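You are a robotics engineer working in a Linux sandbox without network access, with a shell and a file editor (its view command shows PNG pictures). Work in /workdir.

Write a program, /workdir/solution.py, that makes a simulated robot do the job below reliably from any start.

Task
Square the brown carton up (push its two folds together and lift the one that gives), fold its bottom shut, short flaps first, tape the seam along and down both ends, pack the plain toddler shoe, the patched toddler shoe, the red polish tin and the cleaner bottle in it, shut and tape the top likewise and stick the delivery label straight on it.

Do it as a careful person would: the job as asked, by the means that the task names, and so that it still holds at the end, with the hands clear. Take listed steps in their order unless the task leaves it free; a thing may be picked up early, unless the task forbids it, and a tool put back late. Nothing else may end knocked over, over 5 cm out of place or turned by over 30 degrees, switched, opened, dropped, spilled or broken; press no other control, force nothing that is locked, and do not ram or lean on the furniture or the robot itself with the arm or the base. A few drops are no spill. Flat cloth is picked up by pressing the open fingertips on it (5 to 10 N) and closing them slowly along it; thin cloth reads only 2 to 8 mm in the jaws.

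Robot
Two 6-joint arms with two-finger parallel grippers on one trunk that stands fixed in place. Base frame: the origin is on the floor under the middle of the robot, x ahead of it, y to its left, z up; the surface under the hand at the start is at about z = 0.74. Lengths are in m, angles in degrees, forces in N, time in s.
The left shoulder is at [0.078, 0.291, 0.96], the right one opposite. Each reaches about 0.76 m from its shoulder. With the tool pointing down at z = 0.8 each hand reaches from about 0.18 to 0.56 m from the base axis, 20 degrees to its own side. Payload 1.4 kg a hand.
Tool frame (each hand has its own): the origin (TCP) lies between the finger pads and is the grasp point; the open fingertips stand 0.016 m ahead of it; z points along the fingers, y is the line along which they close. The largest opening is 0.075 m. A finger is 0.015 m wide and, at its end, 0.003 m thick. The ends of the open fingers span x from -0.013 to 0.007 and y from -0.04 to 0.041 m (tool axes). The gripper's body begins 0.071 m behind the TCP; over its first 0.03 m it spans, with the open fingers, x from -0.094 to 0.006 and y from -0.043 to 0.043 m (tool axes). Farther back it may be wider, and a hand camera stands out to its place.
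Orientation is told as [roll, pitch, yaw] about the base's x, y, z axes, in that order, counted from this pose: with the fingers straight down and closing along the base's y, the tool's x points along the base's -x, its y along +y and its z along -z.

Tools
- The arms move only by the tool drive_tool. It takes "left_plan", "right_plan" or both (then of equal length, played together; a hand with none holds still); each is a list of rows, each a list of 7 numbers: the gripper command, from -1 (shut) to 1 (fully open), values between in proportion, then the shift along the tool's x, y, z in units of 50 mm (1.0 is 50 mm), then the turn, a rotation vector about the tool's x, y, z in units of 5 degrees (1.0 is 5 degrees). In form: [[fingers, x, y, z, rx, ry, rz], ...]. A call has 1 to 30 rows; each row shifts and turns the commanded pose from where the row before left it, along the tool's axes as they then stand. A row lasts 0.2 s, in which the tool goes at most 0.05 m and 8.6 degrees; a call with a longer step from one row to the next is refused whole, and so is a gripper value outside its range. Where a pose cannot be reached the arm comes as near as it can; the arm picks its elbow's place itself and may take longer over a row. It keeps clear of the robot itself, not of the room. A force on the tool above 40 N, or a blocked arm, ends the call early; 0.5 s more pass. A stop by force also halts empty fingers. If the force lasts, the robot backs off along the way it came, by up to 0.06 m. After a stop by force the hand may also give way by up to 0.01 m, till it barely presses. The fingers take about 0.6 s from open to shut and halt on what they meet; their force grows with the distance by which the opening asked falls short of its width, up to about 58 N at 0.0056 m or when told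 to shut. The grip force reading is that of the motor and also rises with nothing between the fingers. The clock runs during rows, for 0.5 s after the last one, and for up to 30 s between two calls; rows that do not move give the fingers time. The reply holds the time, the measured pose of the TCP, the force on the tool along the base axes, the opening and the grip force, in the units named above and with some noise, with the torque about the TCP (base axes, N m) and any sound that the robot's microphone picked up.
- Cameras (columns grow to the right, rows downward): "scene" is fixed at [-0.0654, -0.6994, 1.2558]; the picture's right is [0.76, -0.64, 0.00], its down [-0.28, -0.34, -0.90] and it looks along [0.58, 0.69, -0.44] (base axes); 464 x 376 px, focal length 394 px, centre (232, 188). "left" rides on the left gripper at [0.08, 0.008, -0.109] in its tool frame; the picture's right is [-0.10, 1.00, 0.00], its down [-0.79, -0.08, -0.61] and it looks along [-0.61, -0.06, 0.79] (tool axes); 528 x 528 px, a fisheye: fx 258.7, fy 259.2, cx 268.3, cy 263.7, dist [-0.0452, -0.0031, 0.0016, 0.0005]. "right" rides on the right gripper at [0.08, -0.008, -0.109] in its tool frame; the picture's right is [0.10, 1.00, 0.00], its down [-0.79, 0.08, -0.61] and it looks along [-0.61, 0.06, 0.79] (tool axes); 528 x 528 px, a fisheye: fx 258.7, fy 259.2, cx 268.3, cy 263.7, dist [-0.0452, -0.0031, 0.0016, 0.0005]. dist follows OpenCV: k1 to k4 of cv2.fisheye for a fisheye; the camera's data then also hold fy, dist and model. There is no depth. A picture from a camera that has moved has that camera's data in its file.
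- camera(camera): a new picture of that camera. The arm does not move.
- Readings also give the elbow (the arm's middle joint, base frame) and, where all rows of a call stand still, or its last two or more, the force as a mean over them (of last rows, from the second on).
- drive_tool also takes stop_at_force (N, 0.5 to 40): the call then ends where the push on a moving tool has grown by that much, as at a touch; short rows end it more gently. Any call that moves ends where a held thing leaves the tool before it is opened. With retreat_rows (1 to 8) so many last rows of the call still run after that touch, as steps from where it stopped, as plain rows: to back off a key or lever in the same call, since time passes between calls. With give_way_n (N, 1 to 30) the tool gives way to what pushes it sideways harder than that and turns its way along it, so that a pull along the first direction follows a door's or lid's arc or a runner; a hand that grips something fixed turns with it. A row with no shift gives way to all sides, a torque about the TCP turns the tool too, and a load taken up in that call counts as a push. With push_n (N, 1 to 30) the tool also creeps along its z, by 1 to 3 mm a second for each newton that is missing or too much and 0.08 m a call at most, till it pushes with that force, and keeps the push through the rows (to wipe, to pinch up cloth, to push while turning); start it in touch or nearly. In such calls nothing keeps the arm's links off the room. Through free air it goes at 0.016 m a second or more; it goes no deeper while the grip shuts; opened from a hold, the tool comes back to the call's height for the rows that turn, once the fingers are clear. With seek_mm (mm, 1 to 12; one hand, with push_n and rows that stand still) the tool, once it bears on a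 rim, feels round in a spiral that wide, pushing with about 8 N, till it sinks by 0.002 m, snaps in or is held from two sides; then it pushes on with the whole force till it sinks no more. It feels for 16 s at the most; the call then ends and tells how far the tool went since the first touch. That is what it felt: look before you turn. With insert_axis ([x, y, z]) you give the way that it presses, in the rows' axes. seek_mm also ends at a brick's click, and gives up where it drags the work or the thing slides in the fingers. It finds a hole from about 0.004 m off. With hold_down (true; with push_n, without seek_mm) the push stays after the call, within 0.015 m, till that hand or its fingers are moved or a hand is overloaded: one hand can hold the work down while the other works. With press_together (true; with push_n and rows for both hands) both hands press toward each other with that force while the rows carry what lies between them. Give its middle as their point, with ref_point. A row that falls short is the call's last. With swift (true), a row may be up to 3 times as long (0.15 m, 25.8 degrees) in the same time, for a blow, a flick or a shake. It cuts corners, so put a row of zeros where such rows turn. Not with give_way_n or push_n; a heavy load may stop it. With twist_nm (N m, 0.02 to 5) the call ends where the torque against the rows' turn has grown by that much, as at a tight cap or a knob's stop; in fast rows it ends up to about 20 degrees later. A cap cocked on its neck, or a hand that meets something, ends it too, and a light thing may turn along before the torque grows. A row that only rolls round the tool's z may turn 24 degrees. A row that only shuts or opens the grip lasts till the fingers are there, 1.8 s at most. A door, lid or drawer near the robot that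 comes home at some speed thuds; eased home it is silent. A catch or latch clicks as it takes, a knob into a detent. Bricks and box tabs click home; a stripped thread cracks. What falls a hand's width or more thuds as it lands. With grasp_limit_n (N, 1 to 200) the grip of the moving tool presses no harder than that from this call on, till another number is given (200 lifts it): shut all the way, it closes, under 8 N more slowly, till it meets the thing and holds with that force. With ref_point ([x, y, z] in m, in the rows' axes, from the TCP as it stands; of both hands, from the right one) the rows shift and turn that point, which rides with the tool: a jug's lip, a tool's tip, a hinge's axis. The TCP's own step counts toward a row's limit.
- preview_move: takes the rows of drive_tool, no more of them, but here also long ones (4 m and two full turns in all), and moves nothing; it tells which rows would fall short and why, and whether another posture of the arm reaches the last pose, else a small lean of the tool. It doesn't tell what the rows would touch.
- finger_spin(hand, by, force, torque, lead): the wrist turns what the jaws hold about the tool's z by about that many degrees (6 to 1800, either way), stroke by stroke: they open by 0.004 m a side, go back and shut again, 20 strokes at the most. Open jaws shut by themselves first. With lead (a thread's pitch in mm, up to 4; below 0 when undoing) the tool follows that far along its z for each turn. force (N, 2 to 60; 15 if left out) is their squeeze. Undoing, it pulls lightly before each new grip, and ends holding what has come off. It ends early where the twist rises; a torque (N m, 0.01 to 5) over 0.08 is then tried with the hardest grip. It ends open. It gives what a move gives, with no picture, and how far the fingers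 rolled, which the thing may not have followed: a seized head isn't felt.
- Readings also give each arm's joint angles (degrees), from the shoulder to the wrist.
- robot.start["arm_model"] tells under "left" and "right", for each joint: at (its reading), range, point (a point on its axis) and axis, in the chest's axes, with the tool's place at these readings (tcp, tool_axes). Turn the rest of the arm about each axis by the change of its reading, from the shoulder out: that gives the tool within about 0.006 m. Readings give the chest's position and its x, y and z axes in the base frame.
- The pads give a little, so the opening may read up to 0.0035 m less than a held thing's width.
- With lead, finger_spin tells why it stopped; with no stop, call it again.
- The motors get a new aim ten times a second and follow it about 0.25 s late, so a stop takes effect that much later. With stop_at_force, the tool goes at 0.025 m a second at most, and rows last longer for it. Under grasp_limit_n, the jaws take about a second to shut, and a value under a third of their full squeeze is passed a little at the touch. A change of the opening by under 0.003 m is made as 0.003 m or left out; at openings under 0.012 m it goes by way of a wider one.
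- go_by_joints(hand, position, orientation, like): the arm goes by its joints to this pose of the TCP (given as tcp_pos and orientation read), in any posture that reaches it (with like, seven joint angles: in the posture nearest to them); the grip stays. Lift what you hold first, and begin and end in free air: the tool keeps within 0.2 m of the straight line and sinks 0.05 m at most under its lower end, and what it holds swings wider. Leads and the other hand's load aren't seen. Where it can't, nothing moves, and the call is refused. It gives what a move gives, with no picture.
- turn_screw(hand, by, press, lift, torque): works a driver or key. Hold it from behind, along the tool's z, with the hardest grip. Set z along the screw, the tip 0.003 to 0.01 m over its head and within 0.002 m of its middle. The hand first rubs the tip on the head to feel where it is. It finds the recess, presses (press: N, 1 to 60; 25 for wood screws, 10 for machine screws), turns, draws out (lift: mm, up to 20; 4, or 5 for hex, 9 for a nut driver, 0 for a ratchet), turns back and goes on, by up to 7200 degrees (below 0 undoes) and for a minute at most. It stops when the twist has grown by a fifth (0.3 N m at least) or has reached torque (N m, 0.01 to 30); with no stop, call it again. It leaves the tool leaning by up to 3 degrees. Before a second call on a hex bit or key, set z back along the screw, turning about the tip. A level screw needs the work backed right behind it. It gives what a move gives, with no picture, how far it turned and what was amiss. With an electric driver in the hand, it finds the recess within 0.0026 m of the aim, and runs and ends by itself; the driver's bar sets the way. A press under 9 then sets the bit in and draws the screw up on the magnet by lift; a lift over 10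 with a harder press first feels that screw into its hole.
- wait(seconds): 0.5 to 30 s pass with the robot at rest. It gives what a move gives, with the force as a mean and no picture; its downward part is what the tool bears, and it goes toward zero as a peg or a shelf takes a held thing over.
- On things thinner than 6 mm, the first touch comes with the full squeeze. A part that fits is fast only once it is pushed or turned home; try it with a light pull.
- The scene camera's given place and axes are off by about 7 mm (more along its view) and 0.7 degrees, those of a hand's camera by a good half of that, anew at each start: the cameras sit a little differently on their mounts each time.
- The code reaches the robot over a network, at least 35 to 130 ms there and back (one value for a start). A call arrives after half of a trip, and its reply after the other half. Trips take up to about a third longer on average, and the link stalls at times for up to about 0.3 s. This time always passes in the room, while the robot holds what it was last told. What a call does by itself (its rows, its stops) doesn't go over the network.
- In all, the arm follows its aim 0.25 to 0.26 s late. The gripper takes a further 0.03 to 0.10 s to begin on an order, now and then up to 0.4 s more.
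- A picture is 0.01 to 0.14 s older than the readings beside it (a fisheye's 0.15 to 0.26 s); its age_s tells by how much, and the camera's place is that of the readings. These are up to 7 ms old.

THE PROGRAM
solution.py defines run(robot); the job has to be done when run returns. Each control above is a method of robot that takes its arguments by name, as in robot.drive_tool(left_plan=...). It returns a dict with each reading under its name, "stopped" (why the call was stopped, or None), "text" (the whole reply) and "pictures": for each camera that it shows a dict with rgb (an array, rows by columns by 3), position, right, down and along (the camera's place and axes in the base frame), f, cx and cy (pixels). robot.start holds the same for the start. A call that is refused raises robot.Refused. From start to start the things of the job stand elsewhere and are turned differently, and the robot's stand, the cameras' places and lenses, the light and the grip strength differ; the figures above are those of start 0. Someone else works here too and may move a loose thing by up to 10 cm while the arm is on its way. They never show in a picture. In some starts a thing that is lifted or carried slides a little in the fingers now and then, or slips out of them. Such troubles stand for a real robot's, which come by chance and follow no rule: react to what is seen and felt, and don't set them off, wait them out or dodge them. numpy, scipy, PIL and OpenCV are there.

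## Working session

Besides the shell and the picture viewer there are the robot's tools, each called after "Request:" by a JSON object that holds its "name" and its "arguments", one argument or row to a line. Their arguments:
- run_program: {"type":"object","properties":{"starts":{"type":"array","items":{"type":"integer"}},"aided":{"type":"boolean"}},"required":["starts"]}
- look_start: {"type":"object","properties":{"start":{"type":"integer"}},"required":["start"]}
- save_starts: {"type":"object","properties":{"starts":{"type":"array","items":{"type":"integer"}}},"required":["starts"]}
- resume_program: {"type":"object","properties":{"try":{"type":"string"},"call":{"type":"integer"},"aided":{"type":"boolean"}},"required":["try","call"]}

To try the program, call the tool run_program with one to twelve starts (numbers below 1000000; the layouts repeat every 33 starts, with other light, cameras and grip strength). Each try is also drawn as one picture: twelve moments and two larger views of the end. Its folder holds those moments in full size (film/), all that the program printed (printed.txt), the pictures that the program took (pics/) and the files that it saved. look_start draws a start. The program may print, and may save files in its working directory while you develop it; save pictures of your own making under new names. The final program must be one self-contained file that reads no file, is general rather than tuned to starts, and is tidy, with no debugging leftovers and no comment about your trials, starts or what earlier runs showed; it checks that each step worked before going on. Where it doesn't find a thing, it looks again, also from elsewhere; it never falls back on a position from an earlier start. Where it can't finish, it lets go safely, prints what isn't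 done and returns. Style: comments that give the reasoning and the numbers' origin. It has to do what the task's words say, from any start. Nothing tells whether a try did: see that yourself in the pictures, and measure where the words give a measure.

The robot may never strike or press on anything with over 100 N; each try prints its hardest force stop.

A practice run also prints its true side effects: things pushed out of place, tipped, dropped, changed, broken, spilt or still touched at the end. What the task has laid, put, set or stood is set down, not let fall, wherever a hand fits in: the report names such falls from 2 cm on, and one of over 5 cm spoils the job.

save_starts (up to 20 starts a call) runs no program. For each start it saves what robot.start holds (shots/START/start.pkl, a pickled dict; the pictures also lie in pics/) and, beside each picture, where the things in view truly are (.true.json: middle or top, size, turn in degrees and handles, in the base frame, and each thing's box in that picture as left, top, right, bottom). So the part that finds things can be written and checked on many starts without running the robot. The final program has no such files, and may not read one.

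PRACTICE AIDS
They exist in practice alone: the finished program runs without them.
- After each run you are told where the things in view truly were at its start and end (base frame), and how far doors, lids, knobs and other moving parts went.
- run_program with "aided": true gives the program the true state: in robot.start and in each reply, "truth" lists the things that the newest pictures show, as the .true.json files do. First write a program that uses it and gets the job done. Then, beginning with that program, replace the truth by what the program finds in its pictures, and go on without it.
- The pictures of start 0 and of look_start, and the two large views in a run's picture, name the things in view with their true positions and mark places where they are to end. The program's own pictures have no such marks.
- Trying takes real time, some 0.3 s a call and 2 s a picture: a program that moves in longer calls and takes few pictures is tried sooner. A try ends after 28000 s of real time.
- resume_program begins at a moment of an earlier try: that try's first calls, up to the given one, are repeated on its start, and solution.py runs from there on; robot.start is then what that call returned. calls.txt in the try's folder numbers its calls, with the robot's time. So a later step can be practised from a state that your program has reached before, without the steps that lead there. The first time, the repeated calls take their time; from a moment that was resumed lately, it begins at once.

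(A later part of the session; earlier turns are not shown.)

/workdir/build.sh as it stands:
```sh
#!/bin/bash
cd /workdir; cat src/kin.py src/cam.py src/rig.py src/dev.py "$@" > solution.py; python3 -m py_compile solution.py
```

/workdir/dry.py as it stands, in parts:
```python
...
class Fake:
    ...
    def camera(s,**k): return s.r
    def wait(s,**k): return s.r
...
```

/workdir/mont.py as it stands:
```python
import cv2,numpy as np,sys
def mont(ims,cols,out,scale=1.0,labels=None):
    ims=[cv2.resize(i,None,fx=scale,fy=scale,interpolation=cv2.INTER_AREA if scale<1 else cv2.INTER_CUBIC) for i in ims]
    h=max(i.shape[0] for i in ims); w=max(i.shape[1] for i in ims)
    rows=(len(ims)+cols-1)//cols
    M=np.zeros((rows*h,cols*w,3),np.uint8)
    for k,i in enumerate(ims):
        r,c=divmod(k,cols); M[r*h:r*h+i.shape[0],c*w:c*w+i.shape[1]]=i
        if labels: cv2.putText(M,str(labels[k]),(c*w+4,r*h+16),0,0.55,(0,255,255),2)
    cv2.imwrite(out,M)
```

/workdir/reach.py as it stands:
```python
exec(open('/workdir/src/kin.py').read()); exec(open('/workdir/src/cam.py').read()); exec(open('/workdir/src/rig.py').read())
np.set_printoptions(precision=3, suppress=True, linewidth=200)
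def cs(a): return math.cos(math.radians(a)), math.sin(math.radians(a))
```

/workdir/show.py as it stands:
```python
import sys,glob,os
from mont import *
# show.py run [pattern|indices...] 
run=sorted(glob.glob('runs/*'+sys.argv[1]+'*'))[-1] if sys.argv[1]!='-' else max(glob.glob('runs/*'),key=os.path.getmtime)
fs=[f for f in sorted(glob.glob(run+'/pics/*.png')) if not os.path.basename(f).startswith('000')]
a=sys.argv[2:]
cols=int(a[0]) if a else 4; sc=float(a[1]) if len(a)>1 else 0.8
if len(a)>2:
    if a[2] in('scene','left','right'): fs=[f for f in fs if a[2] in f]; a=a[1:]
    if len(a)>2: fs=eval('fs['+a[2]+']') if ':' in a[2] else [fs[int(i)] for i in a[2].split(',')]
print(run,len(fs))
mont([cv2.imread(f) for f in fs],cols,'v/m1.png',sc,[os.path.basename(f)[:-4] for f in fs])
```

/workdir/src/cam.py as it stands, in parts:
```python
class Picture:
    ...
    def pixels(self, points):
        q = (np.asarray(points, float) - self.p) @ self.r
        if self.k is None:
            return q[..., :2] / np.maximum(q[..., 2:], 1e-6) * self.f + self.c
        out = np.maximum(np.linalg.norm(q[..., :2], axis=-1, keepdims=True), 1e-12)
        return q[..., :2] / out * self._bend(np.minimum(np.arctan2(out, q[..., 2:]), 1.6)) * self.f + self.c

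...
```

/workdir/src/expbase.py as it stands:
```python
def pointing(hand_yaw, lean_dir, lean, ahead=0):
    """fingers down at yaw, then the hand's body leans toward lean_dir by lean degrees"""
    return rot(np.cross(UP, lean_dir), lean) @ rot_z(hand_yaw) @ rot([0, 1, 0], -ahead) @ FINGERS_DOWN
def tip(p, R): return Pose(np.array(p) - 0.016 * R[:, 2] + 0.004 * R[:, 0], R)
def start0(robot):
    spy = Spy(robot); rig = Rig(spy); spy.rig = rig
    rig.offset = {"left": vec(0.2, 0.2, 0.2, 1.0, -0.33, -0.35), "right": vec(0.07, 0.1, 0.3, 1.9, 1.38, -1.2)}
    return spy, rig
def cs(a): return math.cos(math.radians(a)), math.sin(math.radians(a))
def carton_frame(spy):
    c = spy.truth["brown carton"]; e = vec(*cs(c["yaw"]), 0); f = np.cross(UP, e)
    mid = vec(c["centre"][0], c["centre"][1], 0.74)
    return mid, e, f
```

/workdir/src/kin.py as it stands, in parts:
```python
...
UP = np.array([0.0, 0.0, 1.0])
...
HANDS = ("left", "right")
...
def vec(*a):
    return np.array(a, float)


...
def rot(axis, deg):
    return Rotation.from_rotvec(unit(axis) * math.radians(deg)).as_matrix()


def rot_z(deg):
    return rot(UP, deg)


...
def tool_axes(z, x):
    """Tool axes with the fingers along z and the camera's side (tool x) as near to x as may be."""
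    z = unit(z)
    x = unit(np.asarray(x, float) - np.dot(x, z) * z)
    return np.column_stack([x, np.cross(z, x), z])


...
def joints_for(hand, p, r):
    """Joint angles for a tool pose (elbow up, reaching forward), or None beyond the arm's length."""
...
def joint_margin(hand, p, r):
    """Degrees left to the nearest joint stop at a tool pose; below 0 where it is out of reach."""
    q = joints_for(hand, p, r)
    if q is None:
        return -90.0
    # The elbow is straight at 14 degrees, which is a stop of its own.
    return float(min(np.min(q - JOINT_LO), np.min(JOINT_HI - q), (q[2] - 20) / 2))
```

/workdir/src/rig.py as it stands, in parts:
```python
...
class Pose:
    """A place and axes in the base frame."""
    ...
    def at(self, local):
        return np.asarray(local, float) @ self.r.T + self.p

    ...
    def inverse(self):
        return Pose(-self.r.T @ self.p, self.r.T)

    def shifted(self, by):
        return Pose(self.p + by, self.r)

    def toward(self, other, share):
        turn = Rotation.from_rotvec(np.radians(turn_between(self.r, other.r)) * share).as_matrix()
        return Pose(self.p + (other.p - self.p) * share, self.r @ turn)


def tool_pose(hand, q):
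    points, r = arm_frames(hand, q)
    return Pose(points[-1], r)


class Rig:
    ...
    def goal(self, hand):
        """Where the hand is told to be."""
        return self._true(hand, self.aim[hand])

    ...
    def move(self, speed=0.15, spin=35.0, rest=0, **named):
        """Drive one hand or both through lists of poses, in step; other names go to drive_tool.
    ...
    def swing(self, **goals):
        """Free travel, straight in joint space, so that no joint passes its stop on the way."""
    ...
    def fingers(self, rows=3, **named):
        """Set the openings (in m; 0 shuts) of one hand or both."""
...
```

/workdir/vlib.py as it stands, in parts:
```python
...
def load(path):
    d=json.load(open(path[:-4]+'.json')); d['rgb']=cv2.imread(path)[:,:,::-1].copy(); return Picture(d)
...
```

Request:
{"name": "resume_program", "arguments": {
  "try": "013_start0",
  "call": 32,
  "aided": true
}}

```text
start 0: the program ran to its end; ended at 59 s after 28 calls; force stops 0; side effects: none; picture: runs/015_start0/film.png
truly, at the start (base frame, m): plain toddler shoe middle [0.385, 0.166, 0.761], turned -88.0 degrees; brown carton inside top [0.426, -0.129, 0.828], turned -95.0 degrees; patched toddler shoe middle [0.385, 0.074, 0.761], turned -91.0 degrees; red polish tin middle [0.431, 0.267, 0.752], turned 167.0 degrees; cleaner bottle middle [0.687, 0.007, 0.784], turned 69.0 degrees; delivery label middle [0.565, 0.185, 0.815], turned -90.0 degrees; brown carton left bottom flap middle [0.384, -0.089, 0.749], turned to 0.0 degrees (shut 90.0, open 0.0); brown carton front bottom flap middle [0.377, -0.124, 0.742], turned to 0.0 degrees (shut 90.0, open 0.0); brown carton left wall middle [0.479, -0.098, 0.749], turned to 2.0 degrees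 (shut 90.0, open 0.0); brown carton back bottom flap middle [0.361, -0.293, 0.752], turned to 0.0 degrees (shut 90.0, open 0.0); brown carton right bottom flap middle [0.362, -0.328, 0.745], turned to -0.0 degrees (shut 90.0, open 0.0); label feeder middle [0.591, 0.185, 0.777], turned -90.0 degrees; brown carton back wall middle [0.459, -0.302, 0.752], turned to 178.0 degrees (shut 90.0, open 0.0); brown carton left top flap middle [0.573, -0.107, 0.749], turned to 0.0 degrees (shut 90.0, open 0.0); brown carton right wall middle [0.456, -0.337, 0.745], turned to 2.0 degrees (shut 90.0, open 0.0); brown carton front top flap middle [0.574, -0.142, 0.742], turned to 0.0 degrees (shut 90.0, open 0.0)
truly, at the end (base frame, m): brown carton middle [0.385, -0.094, 0.742], turned -91.0 degrees; plain toddler shoe middle [0.385, 0.166, 0.761], turned -88.0 degrees; brown carton inside top [0.336, -0.094, 0.828], turned -91.0 degrees; patched toddler shoe middle [0.385, 0.074, 0.761], turned -91.0 degrees; red polish tin middle [0.431, 0.267, 0.752], turned 167.0 degrees; cleaner bottle middle [0.687, 0.007, 0.784], turned 69.0 degrees; delivery label middle [0.565, 0.185, 0.815], turned -90.0 degrees; brown carton back wall middle [0.383, -0.264, 0.761], turned to 174.9 degrees (shut 90.0, open 0.0); label feeder middle [0.591, 0.185, 0.777], turned -90.0 degrees; brown carton back bottom flap middle [0.286, -0.262, 0.77], turned to -12.7 degrees (shut 90.0, open 0.0); brown carton left wall middle [0.386, -0.059, 0.753], turned to 5.1 degrees (shut 90.0, open 0.0); brown carton back top flap middle [0.482, -0.265, 0.761], turned to -0.7 degrees (shut 90.0, open 0.0); brown carton left bottom flap middle [0.291, -0.058, 0.754], turned to -0.7 degrees (shut 90.0, open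 0.0); brown carton right wall middle [0.383, -0.299, 0.749], turned to 5.1 degrees (shut 90.0, open 0.0); brown carton left top flap middle [0.481, -0.06, 0.754], turned to -0.7 degrees (shut 90.0, open 0.0); brown carton front bottom flap middle [0.286, -0.093, 0.742], turned to 0.9 degrees (shut 90.0, open 0.0)
truly, parts that move: brown carton left bottom flap turns from 90 (shut) to 0 (open) degrees: 0 at the start, -0.7 to 0.1 on the way, -0.7 at the end; brown carton front bottom flap turns from 90 (shut) to 0 (open) degrees: 0 at the start, 0 to 0.9 on the way, 0.9 at the end; brown carton left wall turns from 90 (shut) to 0 (open) degrees: 2 at the start, 2 to 74.4 on the way, 5.1 at the end; brown carton back bottom flap turns from 90 (shut) to 0 (open) degrees: 0 at the start, -33.2 to 0.1 on the way, -12.7 at the end; brown carton right bottom flap turns from 90 (shut) to 0 (open) degrees: -0 at the start, -0.2 to -0 on the way, -0.1 at the end; brown carton back wall turns from 90 (shut) to 0 (open) degrees: 178 at the start, 105.6 to 178 on the way, 174.9 at the end; brown carton left top flap turns from 90 (shut) to 0 (open) degrees: 0 at the start, -1.4 to 0.1 on the way, -0.7 at the end; brown carton right wall turns from 90 (shut) to 0 (open) degrees: 2 at the start, 2 to 74.4 on the way, 5.1 at the end
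```

```bash
cd /workdir; d=$(ls -td runs/* | head -1); echo $d; cat $d/log.txt;  python3 show.py - 5 0.7
```

```text
runs/015_start0
#1 t33 L[0.482, 0.001, 0.948] F[4, -1, -1] o0 e[-1, -6, -9]  lew=16.8 riw=16.8 C[0.48, -0.122, 0.742] y-94 t0
#2 t37 L[0.355, 0.196, 0.994] F[4, -2, 2] o0 e[0, -4, -9] R[0.294, -0.184, 0.895] F[1, 3, 1] o0 e[-2, 1, 0]  lew=16.8 riw=16.8 C[0.48, -0.122, 0.742] y-94 t0
#3 t38 R[0.295, -0.184, 0.895] F[2, 3, 0] o50 e[-2, 1, 0]  lew=16.8 riw=16.8 C[0.48, -0.122, 0.742] y-94 t0
#4 t40 R[0.296, -0.182, 0.807] F[-1, 0, 3] o50 e[-2, 2, 3]  lew=16.8 riw=16.8 C[0.48, -0.122, 0.742] y-94 t0
#5 cam right  lew=16.8 riw=16.8 C[0.48, -0.122, 0.742] y-94 t0
#6 cam scene  lew=16.8 riw=16.8 C[0.48, -0.122, 0.742] y-94 t0
#7 t42 R[0.369, -0.19, 0.828] F[0, 1, -3] o50 e[-5, 0, -3]  lew=24.1 riw=24.1 C[0.49, -0.127, 0.742] y-92 t1
#8 cam right  lew=24.1 riw=24.1 C[0.49, -0.127, 0.742] y-92 t1
#9 t44 R[0.375, -0.19, 0.835] F[2, 2, 0] o3 e[1, 0, 3]  babf=-33.2 batf=-1.5 lew=2 ritf=1.7 riw=2 C[0.495, -0.117, 0.762] y-95 t10
#10 cam right  babf=-33.2 batf=-1.5 lew=2 ritf=1.7 riw=2 C[0.495, -0.117, 0.762] y-95 t10
#11 cam scene  babf=-33.2 batf=-1.5 lew=2 ritf=1.7 riw=2 C[0.495, -0.117, 0.762] y-95 t10
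#12 t45 R[0.403, -0.187, 0.886] F[-1, 0, -2] o3 e[-1, -2, 2]  babf=-26.4 batf=-1.3 lew=2 ritf=1.3 riw=2 C[0.51, -0.113, 0.794] y-95 t23
#13 cam scene  babf=-26.4 batf=-1.3 lew=2 ritf=1.3 riw=2 C[0.51, -0.113, 0.794] y-95 t23
#14 t47 R[0.421, -0.178, 0.936] F[-3, -1, -2] o3 e[1, 0, 1]  babf=-21.7 batf=-1.3 lew=6.3 ritf=1.3 riw=6.3 C[0.505, -0.101, 0.819] y-94 t34
#15 cam scene  babf=-21.7 batf=-1.3 frtf=2.3 lew=6.3 riw=6.3 C[0.505, -0.101, 0.819] y-94 t34
#16 t48 R[0.42, -0.169, 0.985] F[-4, -3, 0] o3 e[1, 2, -1]  babf=-17.9 batf=-1.3 frtf=2.2 lew=15.4 riw=15.4 C[0.466, -0.095, 0.839] y-94 t45
#17 cam scene  babf=-17.9 batf=-1.3 frtf=2.2 lew=15.4 riw=15.4 C[0.466, -0.095, 0.839] y-94 t45
#18 t50 R[0.404, -0.163, 1.034] F[-4, -3, -4] o3 e[-1, -1, -2]  babf=-14.2 batf=-1.3 letf=-1.4 lew=28.3 riw=28.3 C[0.397, -0.102, 0.866] y-93 t56
#19 cam scene  babf=-14.2 batf=-1.3 letf=-1.4 lew=28.3 riw=28.3 C[0.397, -0.102, 0.866] y-93 t56
#20 t53 L[0.355, 0.196, 0.994] F[2, -1, 1] o0 e[0, -4, -10] R[0.404, -0.163, 1.035] F[-3, -1, -4] o3 e[-1, -1, -2]  babf=-14.2 batf=-1.3 letf=-1.4 lew=28.3 riw=28.3 C[0.396, -0.101, 0.866] y-93 t56
#21 cam left  babf=-14.2 batf=-1.3 letf=-1.4 lew=28.3 riw=28.3 C[0.396, -0.101, 0.866] y-93 t56
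#22 t55 R[0.403, -0.162, 1.001] F[2, 1, 5] o3 e[-2, 1, -1]  babf=-13.9 batf=-1.3 frtf=1.9 lew=12.3 riw=12.3 C[0.433, -0.084, 0.858] y-93 t57
#23 cam scene  babf=-13.9 batf=-1.3 frtf=2 lew=12.2 riw=12.2 C[0.433, -0.084, 0.857] y-93 t57
#24 t57 R[0.403, -0.162, 1.0] F[0, 0, 0] o50 e[-2, 0, -2]  babf=-14.2 batf=-1.3 frtf=2 lew=13.7 riw=13.7 C[0.422, -0.084, 0.849] y-93 t51
#25 t59 R[0.38, -0.161, 1.066] F[-1, -3, -3] o50 e[-1, -1, -1] heard: thud  babf=-12.7 lew=5.1 riw=5.1 C[0.385, -0.094, 0.742] y-91 t0
#26 cam scene  babf=-12.7 lew=5.1 riw=5.1 C[0.385, -0.094, 0.742] y-91 t0
#27 cam right  babf=-12.7 lew=5.1 riw=5.1 C[0.385, -0.094, 0.742] y-91 t0
#28 cam left  babf=-12.7 lew=5.1 riw=5.1 C[0.385, -0.094, 0.742] y-91 t0
runs/015_start0 14
```

View /workdir/v/m1.png

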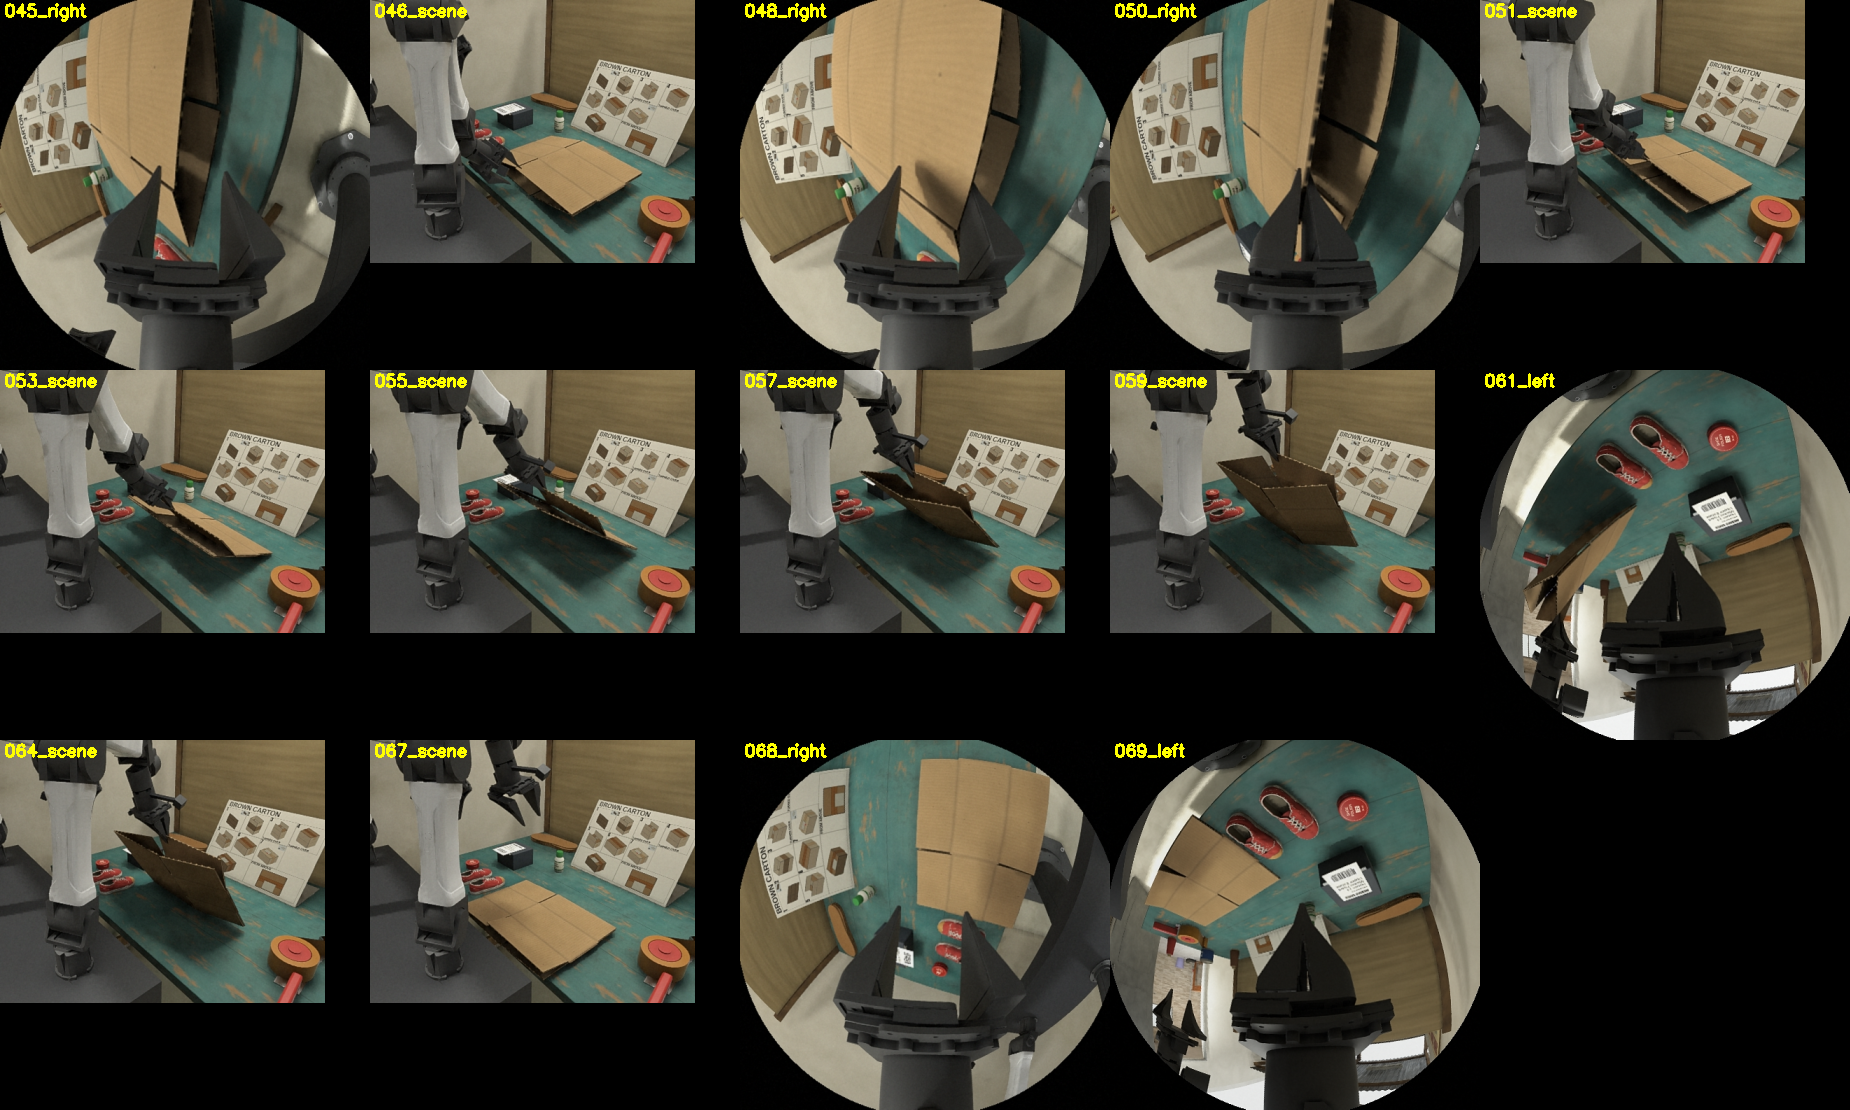

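```bash
cd /workdir; cat runs/015_start0/calls.txt | tail -12; cat > src/exp.py <<'E'
def run(robot):
    spy, rig = start0(robot)
    rig.grip = {h: -1.0 for h in HANDS}
    e = vec(*cs(-94), 0); f = np.cross(UP, e)
    def R(pitch): return tool_axes(f * cs(pitch)[0] - UP * cs(pitch)[1], e)
    rig.move(speed=0.08, right=Pose((0.28, -0.17, 1.035), R(70)))
    spy.camera(camera="scene")
    for x, z, p in ((0.28, 1.01, 70), (0.31, 1.015, 72), (0.35, 1.015, 75), (0.39, 1.01, 78), (0.42, 1.004, 78), (0.44, 1.002, 78)):
        rig.move(speed=0.05, right=Pose((x, -0.17, z), R(p)))
    spy.camera(camera="scene")
    rig.fingers(right=0.05)
    rig.move(speed=0.05, right=rig.goal("right") @ Pose((0, 0, -0.07)))
    spy.camera(camera="scene"); spy.camera(camera="right"); spy.camera(camera="left")
E
./build.sh src/expbase.py src/exp.py
```

```text
49 48.3 s camera
50 49.7 s drive_tool
51 49.7 s camera
52 53.3 s wait
53 53.4 s camera
54 55.1 s drive_tool
55 55.2 s camera
56 56.8 s drive_tool
57 58.9 s drive_tool
58 59.0 s camera
59 59.0 s camera
60 59.1 s camera
```

Request:
{"name": "resume_program", "arguments": {
  "try": "015_start0",
  "call": 52,
  "aided": true
}}

```text
start 0: the program crashed; ended at 65 s after 10 calls; force stops 0; side effects: parcel front bottom is still touched; picture: runs/016_start0/film.png
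truly, at the start (base frame, m): plain toddler shoe middle [0.385, 0.166, 0.761], turned -88.0 degrees; brown carton inside top [0.426, -0.129, 0.828], turned -95.0 degrees; patched toddler shoe middle [0.385, 0.074, 0.761], turned -91.0 degrees; red polish tin middle [0.431, 0.267, 0.752], turned 167.0 degrees; cleaner bottle middle [0.687, 0.007, 0.784], turned 69.0 degrees; delivery label middle [0.565, 0.185, 0.815], turned -90.0 degrees; brown carton left bottom flap middle [0.384, -0.089, 0.749], turned to 0.0 degrees (shut 90.0, open 0.0); brown carton front bottom flap middle [0.377, -0.124, 0.742], turned to 0.0 degrees (shut 90.0, open 0.0); brown carton left wall middle [0.479, -0.098, 0.749], turned to 2.0 degrees (shut 90.0, open 0.0); brown carton back bottom flap middle [0.361, -0.293, 0.752], turned to 0.0 degrees (shut 90.0, open 0.0); brown carton right bottom flap middle [0.362, -0.328, 0.745], turned to -0.0 degrees (shut 90.0, open 0.0); label feeder middle [0.591, 0.185, 0.777], turned -90.0 degrees; brown carton back wall middle [0.459, -0.302, 0.752], turned to 178.0 degrees (shut 90.0, open 0.0); brown carton left top flap middle [0.573, -0.107, 0.749], turned to 0.0 degrees (shut 90.0, open 0.0); brown carton right wall middle [0.456, -0.337, 0.745], turned to 2.0 degrees (shut 90.0, open 0.0); brown carton front top flap middle [0.574, -0.142, 0.742], turned to 0.0 degrees (shut 90.0, open 0.0)
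truly, at the end (base frame, m): brown carton middle [0.417, -0.086, 0.881], turned -94.0 degrees; plain toddler shoe middle [0.385, 0.166, 0.761], turned -88.0 degrees; brown carton inside top [0.5, -0.092, 0.937], turned -94.0 degrees; patched toddler shoe middle [0.385, 0.074, 0.761], turned -91.0 degrees; red polish tin middle [0.431, 0.267, 0.752], turned 167.0 degrees; cleaner bottle middle [0.687, 0.007, 0.784], turned 69.0 degrees; delivery label middle [0.565, 0.185, 0.815], turned -90.0 degrees; brown carton back bottom flap middle [0.454, -0.251, 0.984], turned to 2.1 degrees (shut 90.0, open 0.0); brown carton front bottom flap middle [0.41, -0.086, 0.98], turned to -0.3 degrees (shut 90.0, open 0.0); brown carton left bottom flap middle [0.443, -0.048, 0.978], turned to 0.1 degrees (shut 90.0, open 0.0); brown carton right bottom flap middle [0.423, -0.289, 0.978], turned to -1.2 degrees (shut 90.0, open 0.0); brown carton back wall middle [0.463, -0.251, 0.885], turned to 161.8 degrees (shut 90.0, open 0.0); brown carton left wall middle [0.45, -0.048, 0.883], turned to 18.2 degrees (shut 90.0, open 0.0); brown carton right wall middle [0.43, -0.289, 0.883], turned to 18.2 degrees (shut 90.0, open 0.0); brown carton back top flap middle [0.469, -0.252, 0.786], turned to 1.1 degrees (shut 90.0, open 0.0); brown carton front top flap middle [0.424, -0.087, 0.783], turned to 0.7 degrees (shut 90.0, open 0.0)
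truly, parts that move: brown carton left bottom flap turns from 90 (shut) to 0 (open) degrees: 0 at the start, 0 to 0.1 on the way, 0.1 at the end; brown carton front bottom flap turns from 90 (shut) to 0 (open) degrees: 0 at the start, -0.3 to 0.1 on the way, -0.3 at the end; brown carton left wall turns from 90 (shut) to 0 (open) degrees: 2 at the start, 2 to 74.4 on the way, 18.2 at the end; brown carton back bottom flap turns from 90 (shut) to 0 (open) degrees: 0 at the start, -33.2 to 15.2 on the way, 2.1 at the end; brown carton right bottom flap turns from 90 (shut) to 0 (open) degrees: -0 at the start, -13.2 to -0 on the way, -1.2 at the end; brown carton back wall turns from 90 (shut) to 0 (open) degrees: 178 at the start, 105.6 to 178 on the way, 161.8 at the end; brown carton left top flap turns from 90 (shut) to 0 (open) degrees: 0 at the start, -1.8 to 0.1 on the way, -1.3 at the end; brown carton right wall turns from 90 (shut) to 0 (open) degrees: 2 at the start, 2 to 74.4 on the way, 18.2 at the end
Traceback (most recent call last):
  File "solution.py", line 365, in run
    rig.move(speed=0.05, right=rig.goal("right") @ Pose((0, 0, -0.07)))
    ~~~~~~~~^^^^^^^^^^^^^^^^^^^^^^^^^^^^^^^^^^^^^^^^^^^^^^^^^^^^^^^^^^^
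  File "solution.py", line 256, in move
    aims[h] = [self._read(h, s) for s in steps]
               ~~~~~~~~~~^^^^^^
  File "solution.py", line 219, in _read
    raise Trouble(f"the {hand} hand cannot reach {np.round(true.p, 3)} {q}")
<run_path>.Trouble: the right hand cannot reach [ 0.425 -0.169  1.07 ] [ 27.8895  26.4439  51.1152  89.9182  94.9383 -57.4062]
```

```bash
cd /workdir; d=$(ls -td runs/* | head -1); echo $d; cat $d/log.txt;  python3 show.py - 5 0.7
```

```text
runs/016_start0
#1 t56 R[0.282, -0.159, 1.034] F[2, 2, 0] o3 e[0, 2, -2]  babf=-14.1 batf=-1.3 letf=-1.3 lew=28.6 riw=28.6 C[0.278, -0.097, 0.862] y-93 t56
#2 cam scene  babf=-14.1 batf=-1.3 letf=-1.3 lew=28.6 riw=28.6 C[0.278, -0.097, 0.862] y-93 t56
#3 t57 R[0.282, -0.16, 1.011] F[2, 2, 3] o3 e[-1, 1, 1]  babf=-12.9 batf=-1.3 frtf=1.5 letf=-1.3 lew=15.6 riw=15.6 C[0.306, -0.087, 0.859] y-93 t58
#4 t58 R[0.312, -0.162, 1.016] F[-3, -1, 0] o3 e[-2, -1, 0]  babf=-12.6 batf=-1.3 frtf=1.5 letf=-1.3 lew=17.4 riw=17.4 C[0.327, -0.089, 0.861] y-94 t59
#5 t60 R[0.352, -0.162, 1.018] F[-4, -1, 1] o3 e[-2, 0, 2]  babf=-9.2 batf=-1.2 frtf=2.3 lew=14.2 riw=14.2 C[0.362, -0.085, 0.868] y-94 t66
#6 t61 R[0.396, -0.164, 1.02] F[-4, -3, 10] o3 e[1, -2, 8]  babf=2.2 batf=-1.2 frtf=2.3 lew=10.9 ribf=-1.4 riw=10.9 C[0.398, -0.085, 0.878] y-94 t79
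#7 t63 R[0.432, -0.166, 1.017] F[-3, -2, 12] o3 e[7, -3, 11]  babf=13.4 batf=-1.2 frtf=2.3 lew=13 ribf=-11.8 riw=13 C[0.421, -0.086, 0.881] y-94 t88
#8 t64 R[0.452, -0.164, 1.016] F[-6, -3, 12] o3 e[6, -2, 12]  babf=15.2 batf=1.1 lew=16.7 ribf=-13.2 riw=16.7 C[0.427, -0.087, 0.882] y-94 t90
#9 cam scene  babf=15.2 batf=1.1 lew=16.7 ribf=-13.1 riw=16.7 C[0.427, -0.087, 0.882] y-94 t90
#10 t65 R[0.447, -0.163, 1.005] F[3, 1, 2] o50 e[1, 0, 2]  babf=2.1 batf=1.1 lew=18.2 ribf=-1.2 riw=18.2 C[0.417, -0.086, 0.881] y-94 t86
runs/016_start0 2
```

```bash
cd /workdir; cat > src/exp.py <<'E'
def run(robot):
    spy, rig = start0(robot)
    rig.grip = {h: -1.0 for h in HANDS}
    e = vec(*cs(-94), 0); f = np.cross(UP, e)
    mid = vec(0.429, -0.087, 0); A = mid - 0.12 * e; B = mid + 0.12 * e
    def pinch(corner, a, r, tilt, z=0.998, lean=0):
        d = e * cs(a)[0] + f * cs(a)[1]
        return Pose(corner + r * d + z * UP, tool_axes(d * cs(tilt)[1] - UP * cs(tilt)[0], -d))
    rig.fingers(left=0.03)
    rig.swing(left=pinch(A, 17, 0.06, 25, 1.06))
    rig.move(speed=0.06, left=pinch(A, 17, 0.09, 25))
    rig.fingers(left=0)
    spy.camera(camera="scene")
    rig.fingers(right=0.03)
    rig.move(speed=0.06, right=Pose((0.42, -0.2, 1.06), rig.goal("right").r @ rot([0, 1, 0], 0)).toward(pinch(B, 17, 0.03, 30, 1.06), 0.5))
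    rig.move(speed=0.06, right=pinch(B, 17, 0.03, 30, 1.05))
    rig.move(speed=0.06, right=pinch(B, 17, 0.06, 25))
    rig.fingers(right=0)
    spy.camera(camera="scene")
    now = 17
    for top in (90, 120, 150):
        path = np.linspace(now, top, 9)[1:]
        sh = lambda a: -0.085 * (e * (cs(a)[0] - cs(17)[0]) + f * (cs(a)[1] - cs(17)[1])) + 0.006 * UP
        rig.move(speed=0.06, spin=20, left=[pinch(A, a, 0.09, 25).shifted(sh(a)) for a in path], right=[pinch(B, a, 0.06, 25).shifted(sh(a)) for a in path])
        spy.camera(camera="scene")
        rig.fingers(right=0.075)
        spy.wait(seconds=2)
        now = top
        rig.fingers(right=0)
E
./build.sh src/expbase.py src/exp.py; python3 - <<'E'
exec(open('/workdir/reach.py').read())
e = vec(*cs(-94), 0); f = np.cross(UP, e)
mid = vec(0.429, -0.087, 0); A = mid - 0.12 * e; B = mid + 0.12 * e
def pinch(corner, a, r, tilt, z=0.998, lean=0):
    d = e * cs(a)[0] + f * cs(a)[1]
    return Pose(corner + r * d + z * UP, tool_axes(d * cs(tilt)[1] - UP * cs(tilt)[0], -d))
sh = lambda a: -0.085 * (e * (cs(a)[0] - cs(17)[0]) + f * (cs(a)[1] - cs(17)[1])) + 0.006 * UP
for a in (17,45,90,120,150):
    p=pinch(A,a,.09,25).shifted(sh(a)); q=pinch(B,a,.06,25).shifted(sh(a))
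    print(a,joints_for('left',p.p,p.r),joints_for('right',q.p,q.r))
p=pinch(A,17,.06,25,1.06); q=pinch(B,17,.03,30,1.05);print(joints_for('left',p.p,p.r),joints_for('right',q.p,q.r))
E
```

```text
17 None [  9.953  22.895  70.799  84.886 114.962  86.639]
45 None [  8.657  12.855  84.594  68.543 110.919  55.059]
90 None [ 2.53   4.791 95.018 55.333 92.755  5.922]
120 None [ -2.398   6.673  92.638  58.385  78.405 -26.105]
150 None [ -5.806  14.06   82.987  70.529  68.132 -59.396]
None [ 16.814  27.748  53.562 100.888 119.927  94.401]
```

```bash
cd /workdir; cat vlib.py; python3 - <<'E'
exec(open('/workdir/vlib.py').read())
exec(open('/workdir/src/rig.py').read())
import json
off=vec(0.07,0.1,0.3,1.9,1.38,-1.2)
M=Pose((0.08,-0.008,-0.109))
ims=[]
for n in ('006','009'):
    pic=load(f'runs/005_start0/pics/{n}_right.png')
    # camera pose -> read tool pose -> true
    Rm=np.column_stack([[0.10,1.0,0],[-0.79,0.08,-0.61],[-0.61,0.06,0.79]]); u,_,vt=np.linalg.svd(Rm); Rm=u@vt
    mount=Pose((0.08,-0.008,-0.109),Rm)
    tool=Pose(pic.p,pic.r)@mount.inverse()
    q=joints_for('right',tool.p,tool.r); true=tool_pose('right',q+off)@mount
    pic.p,pic.r=true.p,true.r
    G=Pose((0.38,-0.574,0),rot_z(10))
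    res=0.0004
    U,V=np.meshgrid(np.arange(-0.1,0.28,res),np.arange(0.12,-0.05,-res))
    P=G.at(np.stack([U,V,np.full_like(U,0.796)],-1))
    px=pic.pixels(P).astype('float32')
    im=cv2.remap(pic.rgb[...,::-1],px[...,0],px[...,1],cv2.INTER_CUBIC)
    im=np.clip((im/255.)**0.6*255,0,255).astype('uint8').copy()
    for u_ in np.arange(-0.1,0.28,0.02): x=int((u_+0.1)/res); cv2.line(im,(x,0),(x,8),(0,255,255),1); cv2.putText(im,'%d'%round(u_*1000),(x-10,22),0,0.4,(0,255,255),1)
    for v_ in np.arange(-0.04,0.12,0.02): y=int((0.12-v_)/res); cv2.line(im,(0,y),(8,y),(0,255,255),1); cv2.putText(im,'%d'%round(v_*1000),(10,y+4),0,0.4,(0,255,255),1)
    ims.append(cv2.resize(im,None,fx=1.6,fy=1.6))
cv2.imwrite('v/m2.png',np.vstack(ims))
E
```

```text
import json,cv2,numpy as np
exec(open('/workdir/src/kin.py').read()+open('/workdir/src/cam.py').read())
np.set_printoptions(precision=4,suppress=True,linewidth=170)
def load(path):
    d=json.load(open(path[:-4]+'.json')); d['rgb']=cv2.imread(path)[:,:,::-1].copy(); return Picture(d)
def ortho(pic,z,x0,x1,y0,y1,res=0.001):
    # x up, y left
    X,Y=np.meshgrid(np.arange(x1,x0,-res),np.arange(y1,y0,-res),indexing='ij')
    px=pic.pixels(np.stack([X,Y,np.full_like(X,z)],-1)).astype('float32')
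    return cv2.remap(pic.rgb,px[...,0],px[...,1],cv2.INTER_CUBIC)[:,:,::-1].copy()
```

View /workdir/v/m2.png

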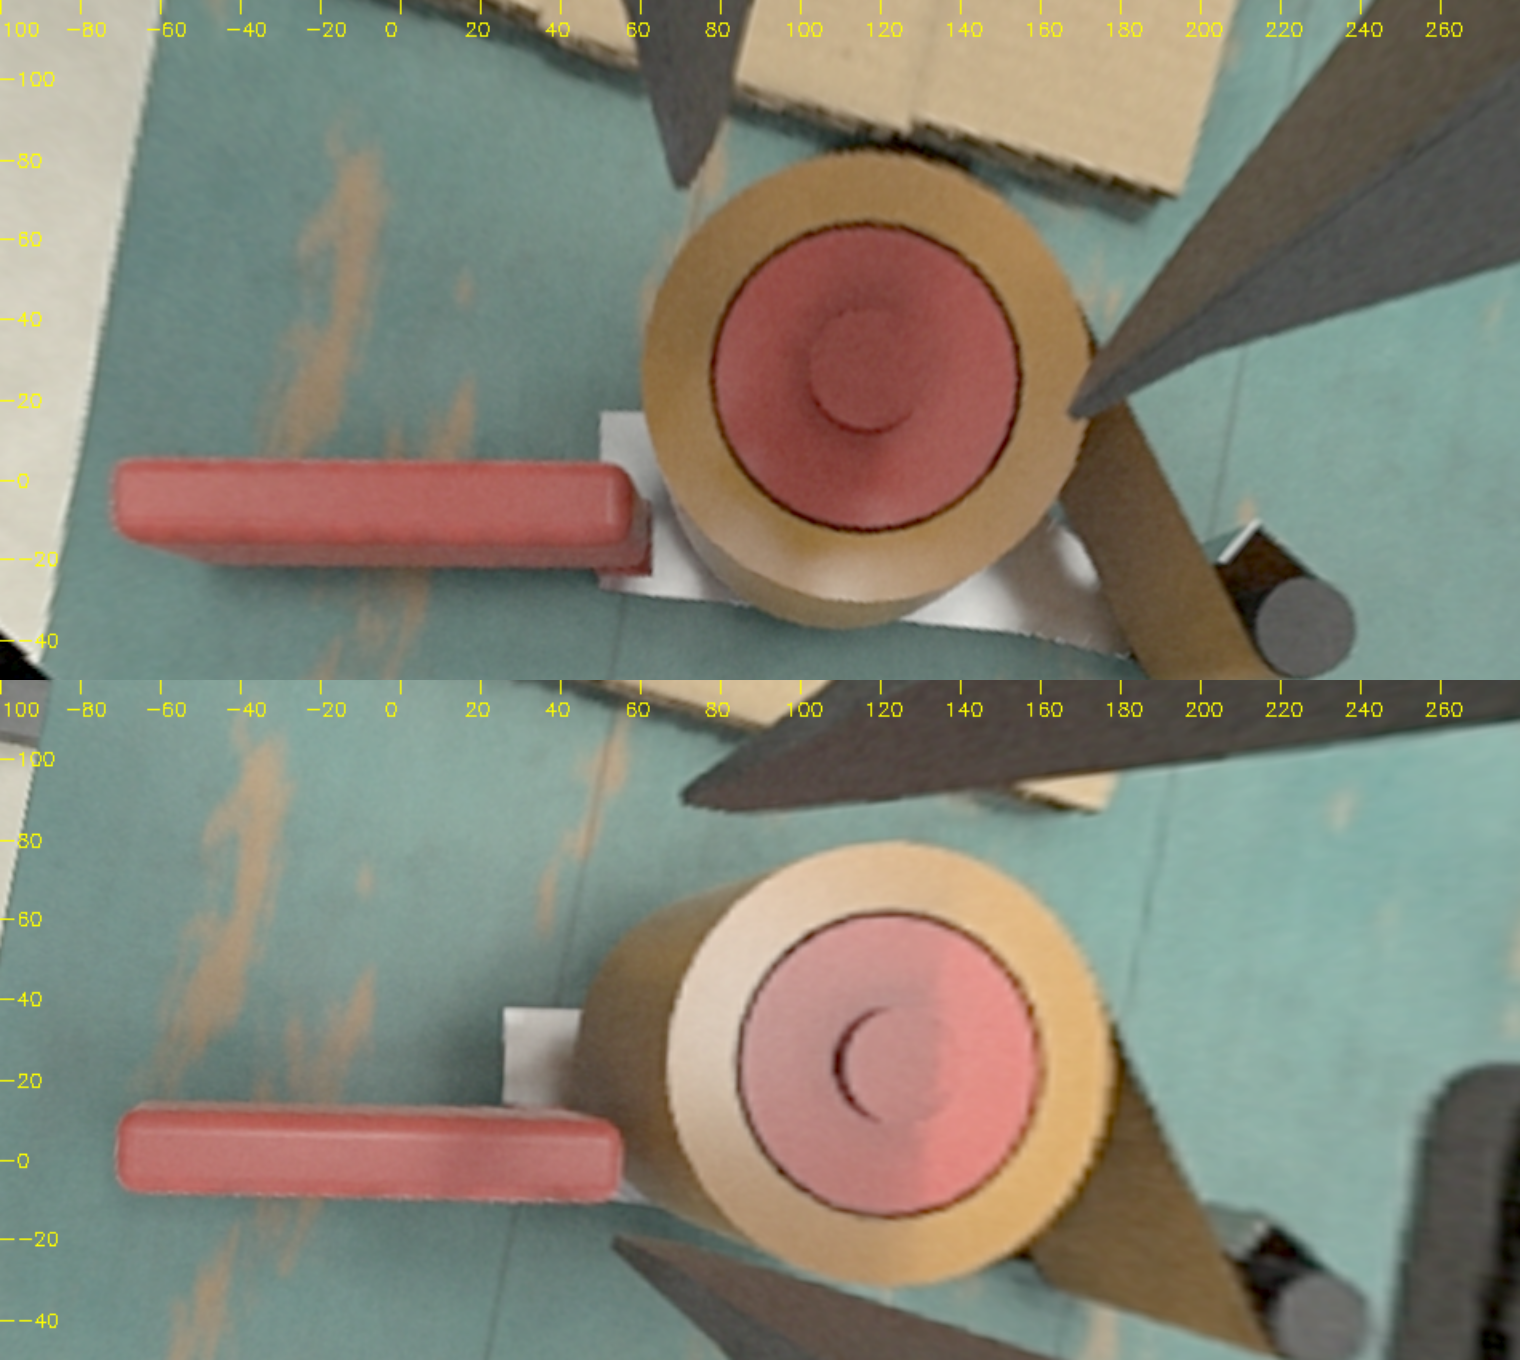

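```bash
cd /workdir
cat > /tmp/bf.py <<'E'
exec(open('/workdir/reach.py').read())
def gun_pose(c, s, along, z, beta):
    h = s*cs(beta)[0] + UP*cs(beta)[1]; u=-h
    v = -(s*cs(beta)[1] - UP*cs(beta)[0])
    R=np.column_stack([u,v,np.cross(u,v)])
    return Pose(c+s*along+UP*z - R@vec(.227,-.036,0),R)
def grip(flip,gamma,u0):
    z=vec(cs(gamma)[1],0,-cs(gamma)[0]); x=vec(cs(gamma)[0],0,cs(gamma)[1])*(1 if flip else -1)
    return Pose((u0,0,0),tool_axes(z,x))
for flip in (0,1):
  for gamma in (-30,0,30,50):
    g=grip(flip,gamma,.03 if flip else 0)
    for c in (vec(.36,-.13,0),vec(.44,-.13,0),vec(.40,-.22,0)):
      out=[]
      for hd in range(-180,180,20):
        s=vec(*cs(hd),0); m=99
        for zt in (.94,.855):
          for al,dz,b in ((-.137,-.05,100),(-.137,0,95),(0,.0125,70),(.137,0,45),(.137,-.05,62)):
            T=gun_pose(c,s,al,zt+dz,b)@g; m=min(m,joint_margin('right',T.p,T.r))
        if m>0: out.append((hd,int(m)))
      print(flip,gamma,c[:2],out)
E
python3 /tmp/bf.py; python3 - <<'E'
import sys; sys.path.insert(0,'/workdir')
import os; os.chdir('/workdir')
import json,glob,numpy as np
for s in range(33):
    T={}
    for f in glob.glob(f'shots/{s}/pics/*.true.json'):
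        d=json.load(open(f)); d=d if isinstance(d,list) else d.get('things',d)
        for t in d: T[t['name']]=t
    def c(n): 
        t=T.get(n); 
        return '(%3d,%3d,%4d)'%(t['centre'][0]*100,t['centre'][1]*100,t['yaw']) if t else ' '*14
    i=T.get('brown carton inside'); 
    yaw=i['yaw'];f=np.array([-np.sin(np.radians(yaw)),np.cos(np.radians(yaw))]); m=np.array(i['top'][:2])+.049*f
    print('%2d'%s,'C(%3d,%3d,%4d)'%(m[0]*100,m[1]*100,yaw),'S',c('plain toddler shoe'),c('patched toddler shoe'),'T',c('red polish tin')[:8],'B',c('cleaner bottle')[:8],'F',c('label feeder'),'G',c('red tape gun'))
E
```

```text
0 -30 [ 0.36 -0.13] []
0 -30 [ 0.44 -0.13] []
0 -30 [ 0.4  -0.22] []
0 0 [ 0.36 -0.13] []
0 0 [ 0.44 -0.13] []
0 0 [ 0.4  -0.22] []
0 30 [ 0.36 -0.13] []
0 30 [ 0.44 -0.13] []
0 30 [ 0.4  -0.22] []
0 50 [ 0.36 -0.13] []
0 50 [ 0.44 -0.13] []
0 50 [ 0.4  -0.22] []
1 -30 [ 0.36 -0.13] []
1 -30 [ 0.44 -0.13] []
1 -30 [ 0.4  -0.22] []
1 0 [ 0.36 -0.13] [(100, 8), (120, 20), (140, 7)]
1 0 [ 0.44 -0.13] [(80, 6), (100, 23), (120, 26), (140, 12), (160, 1)]
1 0 [ 0.4  -0.22] [(80, 5), (100, 21), (120, 11)]
1 30 [ 0.36 -0.13] [(120, 21), (140, 21)]
1 30 [ 0.44 -0.13] [(120, 25)]
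1 30 [ 0.4  -0.22] [(100, 19), (120, 24)]
1 50 [ 0.36 -0.13] []
1 50 [ 0.44 -0.13] []
1 50 [ 0.4  -0.22] []
 0 C( 47,-13, -95) S ( 38, 16, -88) ( 38,  7, -91) T ( 43, 26 B ( 68,  0 F ( 59, 18, -90) G               
 1 C( 37,-15, -76) S ( 42, 16, 142) ( 38,  2, -91) T ( 55,  0 B ( 65, -3 F                G               
 2 C( 43,  0, -95) S ( 32, 27,  -1) ( 46, 17,  80) T ( 45, 34 B ( 63, 17 F ( 59, 30, -76) G               
 3 C( 36, -3, -62) S ( 40, 36, 168) ( 33, 17, -91) T ( 54, 15 B ( 63,  5 F                G               
 4 C( 42, -2,-112) S ( 28, 26, -91) ( 30, 18, -95) T ( 27, 37 B ( 57, 10 F ( 47, 27,-104) G               
 5 C( 31, -9, -75) S ( 24, 27, 169) ( 33, 15, -87) T ( 49,  3 B ( 35, 26 F ( 53, 21, -92) G               
 6 C( 50,-16, -72) S ( 45, 23,  72) ( 36,  3, -75) T ( 52,  2 B ( 70, -6 F                G               
 7 C( 33,-13,-103) S ( 29, 27, -32) ( 23,  9,  64) T ( 56, 11 B ( 45, 10 F ( 45, 24,-107) G               
 8 C( 49,-21, -85) S ( 43, 11,  84) ( 44,  0, 106) T ( 44, 25 B ( 69,-10 F                G               
 9 C( 43, -4, -88) S ( 45, 33,  -3) ( 39, 17,-102) T ( 72, 22 B ( 55, 18 F                G               
10 C( 38,-11, -93) S ( 37, 25,  65) ( 35,  8,-116) T ( 59,  4 B ( 51,  3 F ( 60, 16, -99) G               
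11 C( 48,-20,-104) S ( 41, 23, -57) ( 40,  7, -87) T ( 70,  3 B ( 56, -1 F ( 60, 16, -68) G               
12 C( 36,-17, -96) S ( 24, 17, 179) ( 30,  0,  94) T ( 49, -1 B ( 34,  9 F                G               
13 C( 40,-21, -74) S ( 33, 18,  31) ( 28,  2,  81) T ( 41, -1 B ( 49,  3 F ( 52, 15, -74) G               
14 C( 40, -4, -93) S ( 32, 30,   6) ( 35, 12, -91) T ( 42, 29 B ( 50, 38 F ( 57, 24, -54) G               
15 C( 50,-14, -78) S ( 52, 19,  -6) ( 42, 17,   5) T ( 70,  2 B ( 73, 12 F                G               
16 C( 45, -9, -66) S ( 37, 25,  72) ( 41, 11, -85) T ( 59, 11 B ( 71,  0 F ( 54, 25, -90) G               
17 C( 42,-10, -59) S ( 48, 30, -30) ( 36, 10, -89) T ( 62,  1 B ( 49, 12 F                G               
18 C( 40, -8,-109) S ( 35, 26, -72) ( 30, 12, 101) T ( 63, -2 B ( 46, 37 F ( 55, 20, -84) G               
19 C( 37, -8,-111) S ( 26, 33,  79) ( 26, 13,  74) T ( 42, 12 B ( 61, 12 F ( 43, 26, -75) G               
20 C( 45,-16, -90) S ( 34, 20, 176) ( 37,  6, -80) T ( 52,  1 B ( 64,  0 F ( 59, 13, -90) G               
21 C( 48, -6, -77) S ( 53, 25, 151) ( 43, 12, -94) T ( 56, 13 B ( 70,  0 F                G               
22 C( 44,-18,-106) S ( 29, 20, -66) ( 38,  3, -93) T ( 59,  1 B ( 51, 25 F                G               
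23 C( 40,-16, -90) S ( 36, 18,-121) ( 33,  2, -91) T ( 50,  1 B ( 58, -5 F ( 54, 13, -90) G               
24 C( 36,-14, -90) S ( 25, 20, -22) ( 36, 19,  11) T ( 44,  3 B ( 60,  5 F                G               
25 C( 35, -8, -95) S ( 32, 30,-122) ( 32, 13, -92) T ( 46, 14 B ( 54,  4 F                G               
26 C( 48, -7, -96) S ( 45, 26, 113) ( 44, 14,-105) T ( 58, 12 B ( 70, 14 F ( 62, 27,-105) G               
27 C( 45, -5, -87) S ( 42, 31,  -2) ( 46, 15,  94) T ( 65, 13 B ( 71,  1 F ( 58, 30, -57) G               
28 C( 48,-15, -95) S ( 36, 22,-142) ( 35,  7,  74) T ( 50,  3 B ( 61,  0 F ( 59, 18, -90) G               
29 C( 48,-13, -74) S ( 38, 28,  82) ( 37, 10, -95) T ( 51,  7 B ( 68,  1 F ( 58, 27, -96) G               
30 C( 48, -3, -74) S ( 47, 31,-102) ( 46, 16, -98) T ( 67,  8 B ( 56, 39 F                G               
31 C( 31,-13, -71) S ( 29, 23,  50) ( 32,  7, -92) T ( 49, -1 B ( 59,  7 F                G               
32 C( 47,-15, -93) S ( 31, 21, -81) ( 34,  9, -91) T ( 51,  6 B ( 61,  1 F ( 54, 24, -57) G               
```

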